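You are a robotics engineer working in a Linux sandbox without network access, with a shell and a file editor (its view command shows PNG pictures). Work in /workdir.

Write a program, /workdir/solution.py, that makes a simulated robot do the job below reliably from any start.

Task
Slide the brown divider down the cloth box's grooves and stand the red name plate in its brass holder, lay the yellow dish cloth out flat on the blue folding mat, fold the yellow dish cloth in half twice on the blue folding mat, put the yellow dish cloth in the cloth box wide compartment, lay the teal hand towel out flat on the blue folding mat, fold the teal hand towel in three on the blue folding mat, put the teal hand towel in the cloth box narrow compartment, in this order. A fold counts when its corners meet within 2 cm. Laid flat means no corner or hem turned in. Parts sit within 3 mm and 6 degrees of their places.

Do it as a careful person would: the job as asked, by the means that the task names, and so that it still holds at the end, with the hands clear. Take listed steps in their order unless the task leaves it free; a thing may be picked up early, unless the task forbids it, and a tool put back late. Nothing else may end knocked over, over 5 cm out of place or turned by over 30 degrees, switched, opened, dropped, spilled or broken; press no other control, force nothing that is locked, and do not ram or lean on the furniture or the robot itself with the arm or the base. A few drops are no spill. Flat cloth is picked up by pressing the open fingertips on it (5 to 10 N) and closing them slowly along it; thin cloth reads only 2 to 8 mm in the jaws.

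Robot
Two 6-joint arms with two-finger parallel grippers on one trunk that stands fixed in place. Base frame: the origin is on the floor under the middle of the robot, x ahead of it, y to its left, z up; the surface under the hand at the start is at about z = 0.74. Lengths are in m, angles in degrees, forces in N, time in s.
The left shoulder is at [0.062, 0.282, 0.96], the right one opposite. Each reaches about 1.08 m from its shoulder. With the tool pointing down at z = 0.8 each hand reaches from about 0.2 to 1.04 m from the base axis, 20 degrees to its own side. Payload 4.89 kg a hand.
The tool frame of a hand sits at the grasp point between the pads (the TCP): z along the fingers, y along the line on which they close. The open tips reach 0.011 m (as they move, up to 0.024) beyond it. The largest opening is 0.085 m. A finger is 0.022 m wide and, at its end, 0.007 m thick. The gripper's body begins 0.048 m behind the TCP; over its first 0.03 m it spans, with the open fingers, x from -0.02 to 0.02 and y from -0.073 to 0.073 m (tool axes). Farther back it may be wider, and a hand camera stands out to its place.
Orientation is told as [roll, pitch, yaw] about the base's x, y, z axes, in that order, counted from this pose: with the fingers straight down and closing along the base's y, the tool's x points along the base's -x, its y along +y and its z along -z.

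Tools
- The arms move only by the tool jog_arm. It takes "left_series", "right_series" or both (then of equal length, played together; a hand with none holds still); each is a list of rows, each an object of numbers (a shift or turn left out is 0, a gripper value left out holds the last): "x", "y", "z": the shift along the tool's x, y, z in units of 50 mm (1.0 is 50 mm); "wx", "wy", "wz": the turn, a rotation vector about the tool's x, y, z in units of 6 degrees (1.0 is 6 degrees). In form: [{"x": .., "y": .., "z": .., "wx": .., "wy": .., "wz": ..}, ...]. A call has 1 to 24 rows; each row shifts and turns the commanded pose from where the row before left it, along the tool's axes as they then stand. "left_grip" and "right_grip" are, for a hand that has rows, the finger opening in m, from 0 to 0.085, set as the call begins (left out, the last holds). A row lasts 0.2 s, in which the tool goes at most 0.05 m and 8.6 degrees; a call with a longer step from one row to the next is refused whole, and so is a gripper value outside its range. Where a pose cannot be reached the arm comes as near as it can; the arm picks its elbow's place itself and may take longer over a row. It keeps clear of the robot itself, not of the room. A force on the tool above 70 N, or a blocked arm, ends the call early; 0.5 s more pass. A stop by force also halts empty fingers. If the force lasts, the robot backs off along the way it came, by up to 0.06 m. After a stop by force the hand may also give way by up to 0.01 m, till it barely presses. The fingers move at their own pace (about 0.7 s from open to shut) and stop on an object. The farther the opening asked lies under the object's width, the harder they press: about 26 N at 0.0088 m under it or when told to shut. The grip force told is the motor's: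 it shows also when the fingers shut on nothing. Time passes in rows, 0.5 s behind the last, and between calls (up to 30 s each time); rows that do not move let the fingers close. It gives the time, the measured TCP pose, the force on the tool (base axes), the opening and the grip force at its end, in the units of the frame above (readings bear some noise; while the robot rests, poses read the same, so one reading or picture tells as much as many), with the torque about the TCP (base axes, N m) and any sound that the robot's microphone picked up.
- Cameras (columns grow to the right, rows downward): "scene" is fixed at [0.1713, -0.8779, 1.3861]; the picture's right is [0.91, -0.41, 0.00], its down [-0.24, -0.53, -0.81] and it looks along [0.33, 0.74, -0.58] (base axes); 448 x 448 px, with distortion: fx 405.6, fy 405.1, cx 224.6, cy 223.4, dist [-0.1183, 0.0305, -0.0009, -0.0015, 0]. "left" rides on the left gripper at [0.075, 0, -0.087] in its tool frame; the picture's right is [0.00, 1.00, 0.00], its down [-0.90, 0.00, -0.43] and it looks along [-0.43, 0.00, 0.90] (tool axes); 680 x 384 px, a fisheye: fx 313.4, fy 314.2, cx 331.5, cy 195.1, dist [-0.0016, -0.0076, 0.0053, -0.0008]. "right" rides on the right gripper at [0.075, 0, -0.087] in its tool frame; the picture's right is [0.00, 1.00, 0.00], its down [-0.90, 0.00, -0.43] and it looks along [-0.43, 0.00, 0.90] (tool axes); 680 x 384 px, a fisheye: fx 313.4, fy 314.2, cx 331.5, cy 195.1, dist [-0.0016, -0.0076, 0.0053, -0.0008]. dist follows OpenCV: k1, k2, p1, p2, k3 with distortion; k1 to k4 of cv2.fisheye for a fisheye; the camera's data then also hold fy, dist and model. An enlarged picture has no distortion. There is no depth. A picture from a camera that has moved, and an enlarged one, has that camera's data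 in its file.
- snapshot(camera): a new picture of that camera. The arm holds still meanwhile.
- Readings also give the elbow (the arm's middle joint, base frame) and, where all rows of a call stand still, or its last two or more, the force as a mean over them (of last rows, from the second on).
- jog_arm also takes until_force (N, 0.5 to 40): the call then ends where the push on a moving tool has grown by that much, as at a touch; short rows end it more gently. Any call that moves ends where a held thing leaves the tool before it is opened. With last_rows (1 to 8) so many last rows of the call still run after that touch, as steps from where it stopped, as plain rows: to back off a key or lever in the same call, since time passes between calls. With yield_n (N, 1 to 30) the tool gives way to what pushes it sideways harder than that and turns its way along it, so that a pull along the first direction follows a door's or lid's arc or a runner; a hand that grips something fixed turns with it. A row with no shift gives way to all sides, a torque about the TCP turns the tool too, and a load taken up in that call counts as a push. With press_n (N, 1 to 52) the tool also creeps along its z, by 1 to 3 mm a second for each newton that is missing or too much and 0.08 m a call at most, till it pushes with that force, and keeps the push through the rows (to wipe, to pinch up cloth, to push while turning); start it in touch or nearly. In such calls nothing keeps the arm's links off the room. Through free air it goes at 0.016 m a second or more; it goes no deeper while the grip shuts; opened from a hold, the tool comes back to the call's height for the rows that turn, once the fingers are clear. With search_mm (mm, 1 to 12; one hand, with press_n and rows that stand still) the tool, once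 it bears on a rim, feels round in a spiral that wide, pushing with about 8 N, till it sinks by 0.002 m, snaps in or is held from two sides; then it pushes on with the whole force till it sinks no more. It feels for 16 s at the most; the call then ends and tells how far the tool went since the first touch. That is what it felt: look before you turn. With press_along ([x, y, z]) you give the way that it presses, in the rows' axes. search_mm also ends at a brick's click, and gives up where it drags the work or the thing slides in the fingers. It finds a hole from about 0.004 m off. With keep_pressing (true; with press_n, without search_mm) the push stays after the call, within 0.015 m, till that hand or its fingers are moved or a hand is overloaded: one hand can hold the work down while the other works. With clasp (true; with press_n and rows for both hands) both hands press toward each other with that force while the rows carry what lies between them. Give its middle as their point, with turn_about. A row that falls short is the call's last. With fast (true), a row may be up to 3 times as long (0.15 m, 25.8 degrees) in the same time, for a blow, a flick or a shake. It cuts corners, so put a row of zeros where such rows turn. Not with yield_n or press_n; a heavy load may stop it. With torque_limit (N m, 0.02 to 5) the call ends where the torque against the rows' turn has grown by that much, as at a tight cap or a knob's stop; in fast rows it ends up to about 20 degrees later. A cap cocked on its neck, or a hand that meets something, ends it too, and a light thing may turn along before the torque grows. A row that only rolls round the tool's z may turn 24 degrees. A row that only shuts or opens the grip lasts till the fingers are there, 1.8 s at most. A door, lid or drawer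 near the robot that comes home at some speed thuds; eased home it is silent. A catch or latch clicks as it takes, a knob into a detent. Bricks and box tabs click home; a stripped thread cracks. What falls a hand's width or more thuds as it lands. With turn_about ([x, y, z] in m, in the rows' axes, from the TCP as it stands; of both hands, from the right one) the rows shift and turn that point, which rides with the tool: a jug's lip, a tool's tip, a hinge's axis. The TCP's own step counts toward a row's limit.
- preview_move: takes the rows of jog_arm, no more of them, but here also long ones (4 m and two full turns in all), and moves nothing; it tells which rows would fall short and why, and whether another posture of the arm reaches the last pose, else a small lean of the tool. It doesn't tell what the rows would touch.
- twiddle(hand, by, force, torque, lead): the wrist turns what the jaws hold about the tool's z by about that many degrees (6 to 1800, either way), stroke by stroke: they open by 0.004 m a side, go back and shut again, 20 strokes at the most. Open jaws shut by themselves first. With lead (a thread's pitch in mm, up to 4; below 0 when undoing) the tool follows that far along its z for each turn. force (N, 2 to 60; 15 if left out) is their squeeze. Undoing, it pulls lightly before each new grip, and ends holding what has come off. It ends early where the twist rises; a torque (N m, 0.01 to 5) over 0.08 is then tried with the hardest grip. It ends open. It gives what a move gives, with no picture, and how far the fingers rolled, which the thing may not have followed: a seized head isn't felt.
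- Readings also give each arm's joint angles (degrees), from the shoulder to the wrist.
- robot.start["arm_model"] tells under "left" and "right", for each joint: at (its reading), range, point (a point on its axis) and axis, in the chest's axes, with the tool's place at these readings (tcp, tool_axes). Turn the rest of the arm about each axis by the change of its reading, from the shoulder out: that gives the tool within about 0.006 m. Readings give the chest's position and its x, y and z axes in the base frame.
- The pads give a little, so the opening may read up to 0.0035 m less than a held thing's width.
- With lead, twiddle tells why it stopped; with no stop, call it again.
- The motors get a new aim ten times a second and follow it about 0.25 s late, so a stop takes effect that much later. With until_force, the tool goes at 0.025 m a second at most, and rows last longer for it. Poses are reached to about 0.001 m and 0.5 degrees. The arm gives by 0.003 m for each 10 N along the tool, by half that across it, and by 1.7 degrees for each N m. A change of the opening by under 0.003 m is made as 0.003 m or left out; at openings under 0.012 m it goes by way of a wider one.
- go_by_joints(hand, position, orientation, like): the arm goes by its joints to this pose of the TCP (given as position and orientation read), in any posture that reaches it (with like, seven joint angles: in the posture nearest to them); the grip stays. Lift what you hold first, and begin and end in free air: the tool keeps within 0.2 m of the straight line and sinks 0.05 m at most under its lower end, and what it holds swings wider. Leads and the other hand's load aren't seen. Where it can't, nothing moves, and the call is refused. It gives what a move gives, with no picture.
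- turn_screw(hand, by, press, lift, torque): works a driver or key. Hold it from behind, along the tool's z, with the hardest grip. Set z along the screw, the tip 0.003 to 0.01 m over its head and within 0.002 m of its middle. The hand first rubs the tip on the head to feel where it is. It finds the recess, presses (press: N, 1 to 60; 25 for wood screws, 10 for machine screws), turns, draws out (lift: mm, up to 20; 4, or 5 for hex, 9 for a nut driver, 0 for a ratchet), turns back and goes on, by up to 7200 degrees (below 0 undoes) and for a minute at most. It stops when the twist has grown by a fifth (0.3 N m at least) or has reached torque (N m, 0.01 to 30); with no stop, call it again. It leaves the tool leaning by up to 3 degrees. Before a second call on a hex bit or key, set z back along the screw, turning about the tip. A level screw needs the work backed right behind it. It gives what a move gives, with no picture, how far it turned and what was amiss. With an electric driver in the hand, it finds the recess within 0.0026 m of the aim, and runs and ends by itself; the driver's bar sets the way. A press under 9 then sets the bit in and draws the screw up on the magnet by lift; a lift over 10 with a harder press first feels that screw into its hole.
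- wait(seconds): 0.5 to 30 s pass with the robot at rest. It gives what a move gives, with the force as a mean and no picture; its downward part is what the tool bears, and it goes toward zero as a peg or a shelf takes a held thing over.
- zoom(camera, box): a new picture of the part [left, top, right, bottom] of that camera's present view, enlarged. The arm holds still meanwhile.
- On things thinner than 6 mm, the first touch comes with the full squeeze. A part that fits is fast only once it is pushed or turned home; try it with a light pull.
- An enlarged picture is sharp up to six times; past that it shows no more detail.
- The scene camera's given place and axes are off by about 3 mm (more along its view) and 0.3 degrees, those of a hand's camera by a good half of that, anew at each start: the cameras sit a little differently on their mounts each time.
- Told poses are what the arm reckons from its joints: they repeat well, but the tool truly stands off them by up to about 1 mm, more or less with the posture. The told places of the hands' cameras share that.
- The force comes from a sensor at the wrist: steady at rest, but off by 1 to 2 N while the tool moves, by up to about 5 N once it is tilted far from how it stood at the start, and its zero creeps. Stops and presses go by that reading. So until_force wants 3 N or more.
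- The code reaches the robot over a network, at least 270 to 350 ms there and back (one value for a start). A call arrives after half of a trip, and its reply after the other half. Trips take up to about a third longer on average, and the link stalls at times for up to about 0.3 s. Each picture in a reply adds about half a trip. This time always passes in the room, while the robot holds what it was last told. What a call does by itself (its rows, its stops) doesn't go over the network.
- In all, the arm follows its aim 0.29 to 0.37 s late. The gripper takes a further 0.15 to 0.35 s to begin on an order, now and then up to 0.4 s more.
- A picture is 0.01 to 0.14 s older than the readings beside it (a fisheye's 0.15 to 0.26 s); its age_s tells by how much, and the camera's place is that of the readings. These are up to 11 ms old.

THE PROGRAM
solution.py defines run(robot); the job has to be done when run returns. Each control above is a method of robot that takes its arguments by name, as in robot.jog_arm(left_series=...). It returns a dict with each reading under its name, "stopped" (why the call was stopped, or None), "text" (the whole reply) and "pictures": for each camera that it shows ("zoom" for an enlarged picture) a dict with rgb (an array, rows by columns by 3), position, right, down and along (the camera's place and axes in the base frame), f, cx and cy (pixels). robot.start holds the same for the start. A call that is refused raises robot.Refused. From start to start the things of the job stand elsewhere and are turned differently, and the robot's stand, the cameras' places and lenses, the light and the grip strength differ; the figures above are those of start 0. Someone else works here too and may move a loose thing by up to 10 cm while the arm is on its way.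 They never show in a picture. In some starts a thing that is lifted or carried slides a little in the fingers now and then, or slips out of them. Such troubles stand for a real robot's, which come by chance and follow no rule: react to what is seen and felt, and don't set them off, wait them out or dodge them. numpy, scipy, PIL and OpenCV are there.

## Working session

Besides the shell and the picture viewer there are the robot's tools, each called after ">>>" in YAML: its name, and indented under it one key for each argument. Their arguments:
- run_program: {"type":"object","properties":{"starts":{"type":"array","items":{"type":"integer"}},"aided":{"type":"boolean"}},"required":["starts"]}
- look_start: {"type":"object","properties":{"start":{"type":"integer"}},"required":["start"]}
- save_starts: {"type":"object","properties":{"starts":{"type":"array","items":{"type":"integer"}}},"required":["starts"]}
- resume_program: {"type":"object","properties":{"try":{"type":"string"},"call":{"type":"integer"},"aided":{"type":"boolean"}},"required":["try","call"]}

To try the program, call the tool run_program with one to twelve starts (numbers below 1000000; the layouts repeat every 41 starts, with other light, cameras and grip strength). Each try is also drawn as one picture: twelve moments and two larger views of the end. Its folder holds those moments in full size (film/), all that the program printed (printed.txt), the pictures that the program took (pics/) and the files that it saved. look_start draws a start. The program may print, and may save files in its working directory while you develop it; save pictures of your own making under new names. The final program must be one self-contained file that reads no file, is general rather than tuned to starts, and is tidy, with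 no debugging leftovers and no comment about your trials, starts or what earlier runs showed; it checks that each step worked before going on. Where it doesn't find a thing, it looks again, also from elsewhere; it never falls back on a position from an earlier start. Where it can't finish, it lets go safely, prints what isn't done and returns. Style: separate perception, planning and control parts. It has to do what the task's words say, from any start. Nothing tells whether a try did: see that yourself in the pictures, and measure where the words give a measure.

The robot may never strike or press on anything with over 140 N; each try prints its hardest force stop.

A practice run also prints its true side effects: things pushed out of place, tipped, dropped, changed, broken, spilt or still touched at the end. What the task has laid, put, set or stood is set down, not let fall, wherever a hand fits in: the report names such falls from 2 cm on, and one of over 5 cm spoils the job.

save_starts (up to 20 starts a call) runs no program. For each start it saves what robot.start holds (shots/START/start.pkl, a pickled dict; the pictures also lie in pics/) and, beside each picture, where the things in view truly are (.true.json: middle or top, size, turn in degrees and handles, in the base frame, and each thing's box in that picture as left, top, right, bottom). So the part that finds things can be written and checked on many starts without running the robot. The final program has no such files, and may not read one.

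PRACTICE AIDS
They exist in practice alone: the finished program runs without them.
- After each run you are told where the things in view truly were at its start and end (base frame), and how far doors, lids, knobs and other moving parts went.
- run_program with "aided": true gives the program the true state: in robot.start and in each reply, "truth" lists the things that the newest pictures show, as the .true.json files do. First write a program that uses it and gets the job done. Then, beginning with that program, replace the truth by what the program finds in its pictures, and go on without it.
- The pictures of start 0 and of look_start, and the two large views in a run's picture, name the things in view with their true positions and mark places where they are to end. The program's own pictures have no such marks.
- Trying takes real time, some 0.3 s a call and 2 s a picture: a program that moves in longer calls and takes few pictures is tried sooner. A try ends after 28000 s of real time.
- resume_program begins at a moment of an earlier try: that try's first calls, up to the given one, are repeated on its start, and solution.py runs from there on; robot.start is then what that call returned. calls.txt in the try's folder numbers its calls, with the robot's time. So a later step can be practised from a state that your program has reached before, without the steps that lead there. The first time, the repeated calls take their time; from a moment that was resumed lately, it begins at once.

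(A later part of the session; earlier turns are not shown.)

```bash
cd /workdir && cat src/32_cloth_hands.py src/42_job_cloth.py
```

```text
PINCH_FORCE, CREEP_FORCE = 7.0, 5.0
ONE_PLY, TWO_PLIES = 0.0008, 0.0018       # the least that these read in the jaws


class ClothHands:
    """Pinching, carrying and releasing cloth."""

    def __init__(self, rig):
        self.rig = rig

    def holding(self, hands, least=ONE_PLY):
        return all(least < self.rig.opening(hand) < GATHERED - 0.001 for hand in hands)

    def bear_down(self, hands, force):
        for rows in (5, 3, 3, 3):
            self.rig.hold(hands, rows=rows, press_n=force)
            if all(self.rig.force(hand)[2] > 0.6 * force for hand in hands):
                return

    def creep(self, poses, force, **options):
        """Go to the poses without ceasing to press on the cloth."""
        rig = self.rig
        rig.move({hand: pose.at(rig.pose(hand).tip[2]) for hand, pose in poses.items()}, speed=0.02, press_n=force, **options)

    def gather(self, start, end, steps, force):
        """Work the pressing fingers from one pose and opening to the other."""
        for share in np.linspace(0.0, 1.0, steps + 1)[1:]:
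            self.creep({hand: pose.toward(end[hand], share) for hand, pose in start.items()}, force,
                       grip={hand: pose.opening + share * (end[hand].opening - pose.opening) for hand, pose in start.items()})

    def shut(self, hands):
        if self.rig.hold(hands, grip=0.0):
            self.rig.shift(hands, z=0.002, grip=0.0)

    def pinch(self, opened, shut, least=ONE_PLY, dig=False):
        """Press the open fingers on the cloth and shut them slowly along it.

        Tells whether each hand holds at least that much; if not, the cloth is spread out again.
        With `dig`, a hand that stays empty beside a full one tries once more, farther in.
        """
        if not self.rig.travel({hand: pose.shifted(z=0.005) for hand, pose in opened.items()},
                               grip={hand: pose.opening for hand, pose in opened.items()}):
            return False
        from_edge = any(distance(opened[hand].tip, shut[hand].tip) > 0.005 for hand in opened)
        force = CREEP_FORCE if from_edge else PINCH_FORCE
        self.bear_down(opened, force)
        self.gather(opened, shut, 4 if from_edge else 3, force)
        self.shut(opened)
        empty = [hand for hand in opened if not self.holding([hand])]
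        if dig and len(empty) == 1 and len(opened) == 2:
            self.dig(empty[0], opened[empty[0]], shut[empty[0]])
        if self.holding(opened, least):
            return True
        self.gather(shut, opened, 2, CREEP_FORCE)
        return False

    def dig(self, hand, opened, shut):
        rig = self.rig
        deeper = unit((shut.tip - opened.tip)[:2])
        rig.move({hand: replace(shut.shifted(0.006 * deeper, 0.008), lean=shut.lean - (shut.lean @ deeper) * deeper)})
        rig.hold([hand], grip=PINCH_OPENING)
        self.bear_down([hand], PINCH_FORCE)
        rig.hold([hand], grip=GATHERED, press_n=PINCH_FORCE)
        self.shut([hand])

    def carry(self, path, speed=0.2):
        """Follow the path; tells whether the cloth is still held at its end."""
        stopped = self.rig.move(*path, speed=speed)
        return not stopped and self.holding(path[0])

    def stretch(self, widest):
        """Draw the hands apart till the cloth between them is taut."""
        poses = {hand: self.rig.pose(hand) for hand in HANDS}
        line = (poses["left"].tip - poses["right"].tip)[:2]
        shift = unit(line) * max(widest - np.linalg.norm(line), 0.0) / 2
        self.rig.move({hand: pose.shifted(SIDE[hand] * shift) for hand, pose in poses.items()},
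                      speed=0.025, until_force=3.0)
        return self.holding(HANDS)

    def release(self, hands, opening=0.03):
        self.rig.hold(hands, grip=opening)

    def lay(self, path, speed):
        """Carry the cloth along the path and let go where it opens the fingers or ends. Tells whether it got there."""
        carried = list(takewhile(lambda poses: not any(pose.opening for pose in poses.values()), path))
        if not self.carry(carried, speed):
            return False
        if len(carried) == len(path):
            self.release(path[0])
            return True
        doubled = [hand for hand in path[0] if self.holding([hand], TWO_PLIES)]
        self.release(doubled)
        self.uncurl(path[len(carried):], doubled)
        return True

    def uncurl(self, path, free, most=GATHERED):
        """Shut the free hands' hovering fingers on a standing hem, take it along the path and slip off it."""
        rig, hands = self.rig, list(path[0])
        rig.move(path[0], speed=0.04, grip=dict.fromkeys(free, CLASP_OPENING))
        for opening in ((CLASP_OPENING + GATHERED) / 2, GATHERED):
            rig.hold(free, grip=opening)
        self.shut(free)
        if any(ONE_PLY < rig.opening(hand) < most for hand in hands):
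            rig.move(*path[2:], speed=0.12)
        self.slip_off(hands, unit((path[-1][hands[0]].tip - path[-2][hands[0]].tip)[:2]))

    def slip_off(self, hands, way):
        self.release(hands, 0.016)
        self.rig.shift(hands, 0.02 * way, 0.012, speed=0.06)

    def put_down(self, mat):
        """Lay whatever a hand still holds down on the mat."""
        rig = self.rig
        hands = [hand for hand in HANDS if self.holding([hand])]
        if not hands:
            return
        middle = np.mean([rig.pose(hand).tip[:2] for hand in hands], axis=0)
        shift = mat.world(np.clip(mat.local(middle), -0.06, 0.06)) - middle
        rig.travel({hand: within_reach(hand, replace(rig.pose(hand).shifted(shift).at(MAT_Z + 0.02), lean=np.zeros(2)))
                    for hand in hands})
        self.release(hands)


FOLD_TOLERANCES = (0.02, 0.03)


class ClothJob:
    """Lays one cloth flat, folds it and stows it, looking at it after every move."""
    cloth = wide = stowing = parts = None

    def __init__(self, bench, waiting=None):
        self.bench, self.rig, self.mat, self.waiting = bench, bench.rig, bench.mat, waiting
        self.hands = ClothHands(bench.rig)
        self.site = Rect(bench.mat.world([0.0, -0.018]), np.full(2, self.cloth.side), bench.mat.yaw)
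        self.shape = self.neighbour = None
        self.crease_way = self.loose_way = self.site.axes[0]
        self.tolerance = 0.0

    def finish(self):
        self.look(self.mat.world([0.08, 0.25]))
        for attempt, self.tolerance in enumerate(FOLD_TOLERANCES):
            if attempt:
                self.unfold()
            self.flatten()
            if self.fold() and self.stow():
                return
        raise StepFailed(f"the {self.cloth.name} does not lie neatly folded in its compartment")

    def look(self, likely=None):
        bench = self.bench
        self.shape = bench.find_cloth(self.cloth, self.site.centre if likely is None else likely)
        self.neighbour = spot_cloth(self.waiting, bench.overview, self.mat, bench.box) if self.waiting else None

    def assign(self, tracks):
        return assign_hands(tracks, self.rig.parking, self.rig.obstacles)

    def handle(self, tracks, speed, **pinching):
        """Pinch the cloth, follow the tracks and let go. Tells whether that worked; None if out of reach."""
        path = self.assign(tracks)
        if path is None:
            return None
        if self.hands.pinch(*path[:2], **pinching) and self.hands.lay(path[2:], speed):
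            return True
        self.hands.put_down(self.mat)
        return False

    # Laying flat

    def flatten(self):
        tried, areas = [], [0.0, 0.0]
        for lifts in range(14):
            if self.lies_flat(0.008 if lifts < 6 else 0.013):
                return
            self.clear_site()
            areas.append(self.shape.area / self.cloth.side ** 2)
            stuck = areas[-1] < 0.55 and max(areas[-2:]) < areas[-3] + 0.03
            if stuck:
                areas = [0.0, 0.0]
            tried = self.lift_and_lay(tried, stuck)
            self.look()
            self.smooth()
        if not self.lies_flat(0.013):
            raise StepFailed(f"the {self.cloth.name} does not lie flat")

    def lies_flat(self, longest_flap):
        return (self.shape.area > 0.95 * self.cloth.side ** 2 and self.mat.overhang(self.shape.outline).max() < 0.004
                and all(length < longest_flap for length, _, _ in turned_in_flaps(self.cloth, self.shape)))

    def clear_site(self):
        """Move the cloth that waits its turn aside if it has got onto the site."""
        if self.neighbour is None or self.site.overhang(self.neighbour).min() > 0.0:
            return
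        shape = self.bench.find_cloth(self.waiting, self.neighbour.mean(axis=0))
        for track in clearing_tracks(shape, self.site, self.mat.world([0.15, 0.42]), self.shape.outline):
            if self.handle([track], 0.15) is not None:
                break
        self.look(self.shape.centre)

    def lift_and_lay(self, tried, one_handed):
        """Lift the cloth by the most promising pinches not yet tried, and lay it down again."""
        for pinches in lifting_options(self.cloth, self.shape, one_handed, self.neighbour):
            if any(len(old) == len(pinches) and all(min(distance(p.point, q.point) for q in old) < 0.015 for p in pinches)
                   for old in tried):
                continue
            laid = self.draw_out(pinches[0]) if len(pinches) == 1 else self.spread(pinches)
            if laid is not None:
                return [] if laid else tried + [pinches]
        raise StepFailed(f"the {self.cloth.name} offers no edge to take it by")

    def draw_out(self, pinch):
        return self.handle([dragging_track(self.cloth, pinch, self.site)], 0.2)

    def spread(self, pinches):
        """Hang the cloth between both hands and lay it down turned over. Tells whether that worked; None if out of reach."""
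        hands, path = self.hands, self.assign(hanging_tracks(self.cloth, pinches, self.site))
        if path is None:
            return None
        if hands.pinch(*path[:2], dig=True) and hands.carry(path[2:]) and hands.stretch(1.41 * self.cloth.side):
            laying = laying_path(self.cloth, pinches, {hand: self.rig.pose(hand) for hand in HANDS}, self.site)
            if hands.carry(laying[:1]) and hands.lay(laying[1:], 0.17):
                return True
        hands.put_down(self.mat)
        return False

    def smooth(self):
        """Lay down the corners and hems that stand up on a nearly flat cloth."""
        tried = []
        while len(tried) < 3 and self.shape.area > 0.9 * self.cloth.side ** 2 and not self.lies_flat(0.008):
            flaps = [flap for flap in turned_in_flaps(self.cloth, self.shape)
                     if flap[0] < 0.03 and all(distance(flap[1], place) > 0.07 for place in tried)
                     and np.linalg.norm(self.shape.sheet.corners - flap[1], axis=1).min() < 0.04]
            path = flaps and self.assign([smoothing_track(*flaps[0])])
            if not path or not self.rig.travel(path[0], grip=CLASP_OPENING):
                return
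            tried.append(flaps[0][1])
            self.hands.uncurl(path, list(path[0]), most=0.003)
            self.look()

    # Folding and stowing

    def fold(self):
        raise NotImplementedError

    def is_folded(self, parts):
        return fold_misfit(self.cloth, self.shape, parts) < self.tolerance

    def flip(self, facing, layers=1, **placing):
        """Lay the side that faces that way over the cloth."""
        self.handle(flipping(self.shape, self.shape.sheet.side_facing(facing), layers, **placing), 0.15)
        self.crease_way = facing
        self.look()

    def stow(self):
        """Tells whether the cloth ends folded in its compartment."""
        for _ in range(3):
            sheet, space = self.shape.sheet, compartment(self.bench.find_box(), self.wide)
            if self.handle(self.stowing(sheet, sheet.side_facing(self.crease_way), space), 0.1, least=TWO_PLIES):
                space = compartment(self.bench.find_box(), self.wide)
                self.look(space.centre)
                return self.is_folded(self.parts) and space.overhang(self.shape.outline).max() < 0.003
            self.look()
            if not self.is_folded(self.parts):
                break
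        return False

    def unfold(self):
        """Undo a poor fold by lifting the cloth by its top layer."""
        for turn in range(4):
            drawn = self.draw_out(unfolding_pinches(self.shape, self.loose_way)[turn])
            if drawn is not None:
                self.look(None if drawn else self.shape.centre)
            if drawn:
                return


class DishClothJob(ClothJob):
    cloth, wide, stowing, parts = DISH_CLOTH, True, staticmethod(drawing_in), (2, 2)

    def fold(self):
        """Tells whether the cloth ends folded in half twice."""
        ahead, left = self.site.axes
        self.loose_way = left - ahead
        for _ in range(2):
            if self.lies_flat(0.013):
                self.flip(-left)
        for _ in range(2):
            if self.is_folded((1, 2)):
                self.flip(ahead, layers=2)
        return self.is_folded(self.parts)


class HandTowelJob(ClothJob):
    cloth, wide, stowing, parts = HAND_TOWEL, False, staticmethod(lifting_in), (1, 3)

    def fold(self):
        """Tells whether the towel ends folded in three."""
        ahead = self.site.axes[0]
        for _ in range(2):
            if self.lies_flat(0.013):
                self.flip(ahead, short=self.cloth.side / 3 + 0.007, onward=-0.01, back=0.12)
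        for _ in range(2):
            if self.is_folded((1, 1.5)):
                self.flip(-ahead, short=0.002, onward=0.005, back=0.11)
        return self.is_folded(self.parts)
```

```bash
cd /workdir && python3 dev/sumlog.py runs/068_start* | cut -c1-220
```

```text
== runs/068_start0
   (+3) 3 y c105 1.007 [285 283 285 285] sd 3.0  top 11 FLIP l4.4/r3.7 l1.5/r1.5
   4 y c130 0.496 [285 143 288 136] sd 2.0 H 3/7 top 15 FLIP l6.3/r5.2 l5.2/r2.2
   5 y c157 0.252 [135 143 153 146] sd 10.0 Q 47(xy 45) top 32 STOW r3.3
   6 y c186 0.245 [139 156 144 129] sd 6.0 Q 47(xy 47) top 41 
== runs/068_start1
== runs/068_start11
   (+6) 6 y c166 0.999 [284 280 284 289] sd 3.0  top 13 FLIP l1.9/r6.7 l1.6/r4.5
   7 y c191 0.492 [288 141 288 138] sd 6.0 H 10/20 top 17 FLIP l3.8/r9.6 l3.8/r2.9
   8 y c218 0.242 [137 138 136 148] sd 3.0 Q 30(xy 30) top 23 STOW r3.8
   9 y c245 0.241 [135 145 148 132] sd 8.0 Q 36(xy 35) top 28 
== runs/068_start17
   (+2) 2 y c79 1.002 [283 285 284 284] sd 1.0  top 10 FLIP l2.9/r2.9 l1.6/r1.6
   3 y c103 0.501 [285 140 286 143] sd 2.0 H 4/6 top 8 FLIP l7.5/r6.0 l7.3/r2.3
   4 y c130 0.242 [136 143 141 139] sd 1.0 Q 17(xy 13) top 18 STOW r6.8
   5 y c158 0.240 [138 139 143 137] sd 1.0 Q 20(xy 12) top 23 
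== runs/068_start18
== runs/068_start2
   (+8) 8 y c194 1.014 [287 289 285 284] sd 2.0  top 13 FLIP l2.9/r2.3 l1.6/r4.0
   9 y c219 0.475 [286 138 283 134] sd 8.0 H 8/25 top 23 FLIP l4.3/r7.6 l1.6/r1.6
   10 y c245 0.249 [136 150 139 145] sd 5.0 Q 28(xy 25) top 28 STOW r3.2
   11 y c272 0.260 [141 154 146 150] sd 13.0 Q 40(xy 38) top 33 
== runs/068_start20
== runs/068_start21
   (+4) 4 t c166 0.997 [242 246 249 243] sd 2.0  top 9 FLIP l2.0/r3.2 l1.5/r1.5
   5 t c190 0.646 [161 242 162 243] sd 10.0  top 22 FLIP l2.7/r2.0 l0.0/r0.5
   6 t c216 0.319 [91 235 72 245] sd 4.0  top 30 STOW l4.0/r2.0
   7 t c244 0.306 [90 220 70 243] sd 7.0  top 34 UNFOLD !NOPATH r4.5 r2.0
   8 t c268 0.308 [132 178 72 198] sd 15.0  top 52 l3.2/r3.5 l3.2/r2.5
== runs/068_start22
   (+6) 6 t c165 0.998 [249 242 244 247] sd 5.0  top 10 FLIP l3.2/r2.4 l2.0/r0.4
   7 t c190 0.813 [194 234 215 250] sd 6.0  top 26 UNFOLD !NOPATH r7.2 r0.0
   8 t c214 0.413 [182 254 56 186] sd 6.0  top 34 l2.4/r2.8 l1.6/r1.6
== runs/068_start4
   (+9) 9 y c249 1.017 [288 287 285 286] sd 2.0  top 12 FLIP l2.9/r1.9 l1.6/r2.9
   10 y c275 0.502 [289 139 284 144] sd 2.0 H 15/5 top 21 FLIP l10.4/r11.2 l2.9/r2.4
   11 y c304 0.248 [141 142 142 142] sd 2.0 Q 18(xy 15) top 21 STOW r4.5
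   12 y c333 0.272 [147 158 166 135] sd 20.0 Q 47(xy 47) top 27 
== runs/068_start5
   (+10) 10 t c248 1.013 [246 245 248 249] sd 5.0  top 13 FLIP l2.9/r2.9 l1.7/r0.0
   11 t c272 0.695 [169 245 167 252] sd 3.0  top 19 FLIP l3.1/r3.1 l1.7/r1.7
   12 t c298 0.347 [96 245 73 246] sd 2.0  top 19 STOW l1.9/r2.9
   13 t c325 0.421 [149 230 64 248] sd 4.0  top 37 UNFOLD r2.9 r1.7
   14 t c350 0.402 [83 197 162 187] sd 2.0  top 23 
== runs/068_start7
   (+3) 3 y c97 1.002 [286 282 286 284] sd 3.0  top 13 FLIP l2.9/r2.4 l1.6/r1.6
   4 y c123 0.496 [285 139 284 142] sd 1.0 H 5/8 top 15 FLIP l7.7/r9.6 l1.6/r2.4
   5 y c150 0.244 [140 142 139 140] sd 1.0 Q 15(xy 11) top 21 STOW r3.5
   6 y c180 0.254 [136 150 145 144] sd 4.0 Q 30(xy 28) top 23 
```

```bash
cd /workdir && python3 dev/sumlog.py -a runs/068_start* | cut -c1-200; cat dev/sumlog.py; cat dev/rec.py
```

```text
== runs/068_start0
   0 y c23 0.201 [139 132 100 161] sd 18.0  top 55 !NOPATH l9.6 l7.0
   1 y c49 0.295 [162 195 110 172] sd 19.0  top 44 l5.6/r3.3 l2.2/r1.9
   2 y c78 0.715 [295 230 212 236] sd 16.0  top 30 l4.1/r4.4 l1.5/r1.5
   3 y c105 1.007 [285 283 285 285] sd 3.0  top 11 FLIP l4.4/r3.7 l1.5/r1.5
   4 y c130 0.496 [285 143 288 136] sd 2.0 H 3/7 top 15 FLIP l6.3/r5.2 l5.2/r2.2
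   5 y c157 0.252 [135 143 153 146] sd 10.0 Q 47(xy 45) top 32 STOW r3.3
   6 y c186 0.245 [139 156 144 129] sd 6.0 Q 47(xy 47) top 41 
== runs/068_start1
   0 t c24 0.347 [174 222 7 208] sd 17.0  top 44 l4.5/r4.0 l2.4/r2.4
   1 t c62 0.109 [47 69 123 152] sd 40.0  top 23 !PINCH
   2 t c84 0.143 [45 119 83 159] sd 9.0  top 30 !NOPATH !PINCH
   3 t c106 0.141 [50 102 107 194] sd 33.0  top 30 !PINCH
   4 t c128 0.142 [54 109 92 186] sd 28.0  top 30 !PINCH
   5 t c150 0.143 [45 118 84 161] sd 9.0  top 30 !NOPATH !PINCH
   6 t c172 0.143 [46 116 84 163] sd 10.0  top 30 !NOPATH
== runs/068_start11
   0 y c23 0.221 [122 138 139 155] sd 32.0  top 57 l1.9/r4.5 l0.0/r4.5
   1 y c52 0.323 [183 228 196 77] sd 19.0  top 48 l4.8/r2.6 l4.8/r1.9
   2 y c79 0.481 [246 379 173 121] sd 2.0  top 24 l3.2/r4.8 l0.0/r0.0
   3 y c105 0.949 [268 273 291 284] sd 10.0  top 26 s r1.6
   4 y c121 0.950 [283 277 275 275] sd 4.0  top 15 s l1.6
   5 y c137 0.997 [285 283 288 282] sd 3.0  top 15 l2.9/r2.6 l1.6/r1.6
   6 y c166 0.999 [284 280 284 289] sd 3.0  top 13 FLIP l1.9/r6.7 l1.6/r4.5
   7 y c191 0.492 [288 141 288 138] sd 6.0 H 10/20 top 17 FLIP l3.8/r9.6 l3.8/r2.9
   8 y c218 0.242 [137 138 136 148] sd 3.0 Q 30(xy 30) top 23 STOW r3.8
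   9 y c245 0.241 [135 145 148 132] sd 8.0 Q 36(xy 35) top 28 
== runs/068_start17
   0 y c23 0.229 [132 150 131 141] sd 17.0  top 54 l2.9/r2.9 l1.6/r3.9
   1 y c52 0.715 [266 197 286 227] sd 15.0  top 31 l2.9/r2.9 l1.6/r1.6
   2 y c79 1.002 [283 285 284 284] sd 1.0  top 10 FLIP l2.9/r2.9 l1.6/r1.6
   3 y c103 0.501 [285 140 286 143] sd 2.0 H 4/6 top 8 FLIP l7.5/r6.0 l7.3/r2.3
   4 y c130 0.242 [136 143 141 139] sd 1.0 Q 17(xy 13) top 18 STOW r6.8
   5 y c158 0.240 [138 139 143 137] sd 1.0 Q 20(xy 12) top 23 
== runs/068_start18
   0 t c214 0.453 [205 265 10 224] sd 19.0  top 38 l3.6/r3.2 l1.3/r1.7
   1 t c243 0.496 [234 161 131 207] sd 3.0  top 27 l1.7/r3.6 !LOST
   2 t c266 0.614 [220 184 188 182] sd 11.0  top 53 l3.6/r4.0 l1.3/r2.7
   3 t c295 0.683 [159 249 196 223] sd 7.0  top 40 l2.3/r2.7 l1.7/r1.7
   4 t c323 1.010 [247 245 246 248] sd 4.0  top 9 
== runs/068_start2
   0 y c23 0.180 [126 130 123 114] sd 21.0  top 51 l3.2/r3.6 l2.3/r2.3
   1 y c51 0.688 [207 245 267 244] sd 27.0  top 44 l2.3/r3.6 l0.0/r1.6
   2 y c78 0.971 [283 276 274 288] sd 7.0  top 17 s l0.4
   3 y c93 0.995 [289 287 279 280] sd 3.0  top 16 s l0.0
   4 y c108 0.997 [288 288 280 280] sd 3.0  top 16 l2.3/r2.0 l3.2/r0.0
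   5 y c135 0.965 [272 284 278 282] sd 7.0  top 14 s l2.9
   6 y c151 0.986 [276 284 286 286] sd 11.0  top 14 s l0.0
   7 y c166 0.988 [276 283 287 286] sd 11.0  top 14 l4.0/r2.9 l1.6/r1.6
   8 y c194 1.014 [287 289 285 284] sd 2.0  top 13 FLIP l2.9/r2.3 l1.6/r4.0
   9 y c219 0.475 [286 138 283 134] sd 8.0 H 8/25 top 23 FLIP l4.3/r7.6 l1.6/r1.6
   10 y c245 0.249 [136 150 139 145] sd 5.0 Q 28(xy 25) top 28 STOW r3.2
   11 y c272 0.260 [141 154 146 150] sd 13.0 Q 40(xy 38) top 33 
== runs/068_start20
   0 t c23 0.423 [169 222 106 164] sd 19.0  top 39 l1.6 
   1 t c45 0.453 [163 192 92 291] sd 32.0  top 34 l4.4/r1.6 !LOST
   2 t c63 0.172 [81 129 94 123] sd 18.0  top 51 r3.6 r2.4
   3 t c89 0.327 [159 157 67 207] sd 7.0  top 35 l2.4/r7.2 l1.6/r2.4
   4 t c117 0.504 [225 191 52 290] sd 6.0  top 25 l1.6/r3.6
   5 t c138 0.208 [175 69 239 184] sd 85.0  top 52 r4.4 r4.8
   6 t c162 0.225 [73 194 86 139] sd 9.0  top 51 !NOPATH r4.0 r2.4
   7 t c187 0.391 [143 163 141 184] sd 49.0  top 27 l3.6/r4.4 l4.4/r2.7
   8 t c214 0.747 [194 245 228 189] sd 14.0  top 28 l2.7/r2.4 r2.0
   9 t c241 0.964 [238 238 244 248] sd 9.0  top 16 s r2.4
   10 t c257 0.973 [238 240 245 249] sd 10.0  top 15 
== runs/068_start21
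   0 t c68 0.437 [171 186 119 187] sd 36.0  top 39 l3.5/r2.5 l7.5/r1.5
   1 t c96 0.682 [224 251 153 196] sd 4.0  top 32 l3.5/r2.5 l3.5/r3.2
   2 t c123 0.779 [217 242 164 246] sd 7.0  top 29 l2.5/r2.7 l1.5/r1.5
   3 t c151 0.973 [239 246 250 234] sd 4.0  top 18 s r0.0
   4 t c166 0.997 [242 246 249 243] sd 2.0  top 9 FLIP l2.0/r3.2 l1.5/r1.5
   5 t c190 0.646 [161 242 162 243] sd 10.0  top 22 FLIP l2.7/r2.0 l0.0/r0.5
   6 t c216 0.319 [91 235 72 245] sd 4.0  top 30 STOW l4.0/r2.0
   7 t c244 0.306 [90 220 70 243] sd 7.0  top 34 UNFOLD !NOPATH r4.5 r2.0
   8 t c268 0.308 [132 178 72 198] sd 15.0  top 52 l3.2/r3.5 l3.2/r2.5
   9 t c295 0.576 [144 202 168 239] sd 14.0  top 40 
== runs/068_start22
   0 t c23 0.470 [204 249 22 224] sd 16.0  top 39 l2.8/r2.0 l2.8/r0.0
   1 t c51 0.896 [218 241 226 249] sd 15.0  top 31 l2.8/r2.4 l1.6/r1.6
   2 t c79 1.013 [250 249 246 245] sd 7.0  top 12 s l1.2
   3 t c95 1.002 [246 247 245 246] sd 7.0  top 13 l2.4/r2.4 l2.0
   4 t c122 0.970 [244 245 238 243] sd 7.0  top 12 s l0.4
   5 t c137 0.996 [247 247 243 245] sd 4.0  top 10 l2.0/r2.4 l4.4/r1.6
   6 t c165 0.998 [249 242 244 247] sd 5.0  top 10 FLIP l3.2/r2.4 l2.0/r0.4
   7 t c190 0.813 [194 234 215 250] sd 6.0  top 26 UNFOLD !NOPATH r7.2 r0.0
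   8 t c214 0.413 [182 254 56 186] sd 6.0  top 34 l2.4/r2.8 l1.6/r1.6
   9 t c242 0.981 [246 243 243 245] sd 5.0  top 15 s l1.6
   10 t c258 0.968 [241 248 239 240] sd 5.0  top 16 s r1.6
   11 t c274 0.985 [249 244 240 244] sd 5.0  top 17 l2.8/r3.6 l1.6/r2.0
   12 t c303 0.950 [221 240 250 251] sd 8.0  top 22 
== runs/068_start4
   0 y c23 0.185 [123 108 122 143] sd 26.0  top 49 l0.0/r3.2 l4.5 l1.6/r8.0
   1 y c56 0.370 [94 208 187 206] sd 11.0  top 42 l2.9/r2.4 l1.9/r1.6
   2 y c84 0.445 [213 362 193 106] sd 3.0  top 21 l4.5/r2.9
   3 y c104 0.142 [100 135 65 132] sd 8.0 Q 95(xy 95) top 70 l3.5/r3.5 l2.4/r4.5
   4 y c131 0.727 [199 285 251 243] sd 8.0  top 29 l7.7/r3.2 l1.6/r0.0
   5 y c159 0.811 [268 233 273 248] sd 12.0  top 26 l4.0/r3.2 l1.6/r2.4
   6 y c188 0.978 [274 288 290 274] sd 2.0  top 14 s r1.9
   7 y c204 1.000 [283 290 284 282] sd 2.0  top 11 l2.4/r4.0 l1.6/r1.6
   8 y c233 0.999 [286 285 283 284] sd 3.0  top 13 s r1.6
   9 y c249 1.017 [288 287 285 286] sd 2.0  top 12 FLIP l2.9/r1.9 l1.6/r2.9
   10 y c275 0.502 [289 139 284 144] sd 2.0 H 15/5 top 21 FLIP l10.4/r11.2 l2.9/r2.4
   11 y c304 0.248 [141 142 142 142] sd 2.0 Q 18(xy 15) top 21 STOW r4.5
   12 y c333 0.272 [147 158 166 135] sd 20.0 Q 47(xy 47) top 27 
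== runs/068_start5
   0 t c23 0.377 [162 189 73 213] sd 23.0  top 41 l1.9 l1.7
   1 t c48 0.458 [153 251 270 54] sd 14.0  top 28 l2.9/r3.6 l3.1/r10.1
   2 t c76 0.651 [202 247 199 151] sd 28.0  top 32 l3.1/r4.1 l2.9/r2.9
   3 t c104 0.709 [206 217 194 213] sd 18.0  top 26 l3.6/r3.6 l2.4/r1.9
   4 t c131 0.903 [222 236 238 251] sd 18.0  top 29 s r1.7
   5 t c147 0.954 [238 237 241 252] sd 16.0  top 20 s r1.7
   6 t c163 0.947 [246 237 234 245] sd 13.0  top 16 l2.4/r3.1 l1.7/r0.0
   7 t c190 0.960 [236 242 235 248] sd 6.0  top 23 s r0.0
   8 t c205 0.957 [236 242 234 247] sd 6.0  top 23 s l1.9
   9 t c221 0.988 [240 243 238 253] sd 4.0  top 16 l3.6/r3.6 l1.7/r1.7
   10 t c248 1.013 [246 245 248 249] sd 5.0  top 13 FLIP l2.9/r2.9 l1.7/r0.0
   11 t c272 0.695 [169 245 167 252] sd 3.0  top 19 FLIP l3.1/r3.1 l1.7/r1.7
   12 t c298 0.347 [96 245 73 246] sd 2.0  top 19 STOW l1.9/r2.9
   13 t c325 0.421 [149 230 64 248] sd 4.0  top 37 UNFOLD r2.9 r1.7
   14 t c350 0.402 [83 197 162 187] sd 2.0  top 23 
== runs/068_start7
   0 y c23 0.225 [123 154 124 151] sd 29.0  top 58 !NOPATH l4.8 !LOST
   1 y c40 0.244 [138 151 139 155] sd 42.0  top 48 l2.4/r5.1 l0.0/r3.5
   2 y c68 0.680 [247 205 263 223] sd 30.0  top 44 l4.0/r1.6 l1.6
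   3 y c97 1.002 [286 282 286 284] sd 3.0  top 13 FLIP l2.9/r2.4 l1.6/r1.6
   4 y c123 0.496 [285 139 284 142] sd 1.0 H 5/8 top 15 FLIP l7.7/r9.6 l1.6/r2.4
   5 y c150 0.244 [140 142 139 140] sd 1.0 Q 15(xy 11) top 21 STOW r3.5
   6 y c180 0.254 [136 150 145 144] sd 4.0 Q 30(xy 28) top 23 
import sys,re,ast
import numpy as np
def rows(path):
    out=[]
    for l in open(path):
        l=l.rstrip()
        if l.startswith('LOOK'): out.append([l,[]])
        elif l.startswith('NOTE') and out: out[-1][1].append(l[5:])
        elif re.match(r'(Stopped|Done: fold|Traceback|\w*Error)',l): out.append([l,[]])
    return out
def spread(c,name):
    c=np.array(c)
    if name=='y':
        d=np.linalg.norm(c[:,None]-c[None],axis=2);dx=np.linalg.norm(c[:,None,:2]-c[None,:,:2],axis=2)
        if d.max()<0.12: return 'Q %d(xy %d)'%(1000*d.max(),1000*dx.max())
        p=min(([(0,1),(2,3)],[(0,3),(1,2)]),key=lambda p:max(d[a] for a in p))
        if max(d[a] for a in p)<0.08: return 'H '+'/'.join('%d'%(1000*d[a]) for a in p)
    return ''
allr='-a' in sys.argv
for p in [a for a in sys.argv[1:] if a[0]!='-']:
    print('==',p);R=rows(p+'/log.txt');prev=False;n=0
    for l,notes in R:
        if not l.startswith('LOOK'): print('  ',l[:110]);continue
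        key=any(re.match('F1|F2|F3|FLIP|STOW|UNFOLD|CLEAR|FIX',x) for x in notes)
        m=re.match(r'LOOK (\d+) (\w) call (\d+) area ([\d.]+) len \[(.*?)\] cd \[(.*?)\] sd \[(.*?)\] (.*)',l)
        if key or prev or allr:
            try: t=ast.literal_eval(m[8])
            except Exception: t=None
            f=lambda s:' '.join(x.rstrip('.') for x in s.split())
            print('  ',('(+%d) '%n if n else '')+m[1],m[2],'c'+m[3],m[4],'['+f(m[5])+']','sd',max(float(x) for x in m[7].split()),spread(t[0],m[2]) if t else '','top %d'%((t[2]-.742)*1000) if t else '',' '.join(notes).replace('s s','ss').replace('s s','ss'));n=0
        else: n+=1
        prev=key or (prev and bool(notes) and float(m[4])<0.56 and 'UNFOLD' not in notes and False)
# records every cloth look (with truth when aided) and the pinches that follow it
REC={'n':0,'last':None}
def _dump():
    r=REC['last'];pickle.dump(r,open('look_%02d.pkl'%r['n'],'wb'))
_mc=measure_cloth
def measure_cloth(cloth,pictures,region,z,box):
    sh=_mc(cloth,pictures,region,z,box)
    rig=REC['rig']
    pics=[{**p.data,'position':p.position,'right':p.axes[0],'down':p.axes[1],'along':p.axes[2],'rgb':cv2.imencode('.jpg',np.asarray(p.data['rgb']),[1,98,cv2.IMWRITE_JPEG_SAMPLING_FACTOR,cv2.IMWRITE_JPEG_SAMPLING_FACTOR_444])[1].tobytes()} for p in pictures]
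    cast=-np.log(pictures[0].rgb[0,0]/(np.asarray(pictures[0].data['rgb'])[0,0]+2.0))[[0,2]]
    REC['last']=dict(n=REC['n'],pics=pics,cast=cast,frame=region,cloth=cloth.name,truth=truth(rig,cloth.name),call=NCALL[0],z=z,pinches=[],note='',box=(box.centre,box.yaw))
    REC['n']+=1;_dump()
    if sh is not None:
        s=sh.sheet
        print('LOOK',REC['n']-1,cloth.name[0],'call',NCALL[0],'area %.3f'%(sh.area/cloth.side**2),'len',(s.lengths*1000).round(),'cd',(s.corner_dents*1000).round(),'sd',(s.side_dents*1000).round(),tc(rig,cloth.name))
    return sh
def note(t):
    REC['last']['note']+=t+' ';print('NOTE',t);_dump()
_h=ClothHands.pinch
def _h2(self,opened,shut,*a,**k):
    for p in shut.values(): REC['last']['pinches'].append((p.tip[:2],direction(p.yaw)))
    _dump();r=_h(self,opened,shut,*a,**k)
    if not r: note('!PINCH')
    return r
ClothHands.pinch=_h2
_hh=ClothJob.handle
def _hh2(self,*a,**k):
    r=_hh(self,*a,**k)
    if r is None and 'NOPATH' not in REC['last']['note']: note('!NOPATH')
    return r
ClothJob.handle=_hh2
_cc=ClothHands.carry
def _cc2(self,*a,**k):
    r=_cc(self,*a,**k)
    if not r: note('!LOST')
    return r
ClothHands.carry=_cc2
_p=ClothHands.shut
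def _p2(self,hands):
    _p(self,hands);note('/'.join('%s%.1f'%(h[0],1000*self.rig.opening(h)) for h in sorted(hands)))
ClothHands.shut=_p2
def _noted(f,t):
    def g(*a,**k):
        note(t);return f(*a,**k)
    return g
flipping=_noted(flipping,'FLIP');smoothing_track=_noted(smoothing_track,'s')
clearing_tracks=_noted(clearing_tracks,'CLEAR')
ClothJob.stow=_noted(ClothJob.stow,'STOW');ClothJob.unfold=_noted(ClothJob.unfold,'UNFOLD')
_ri=Rig.__init__
def _ri2(self,robot):
    _ri(self,robot);REC['rig']=self
Rig.__init__=_ri2
```

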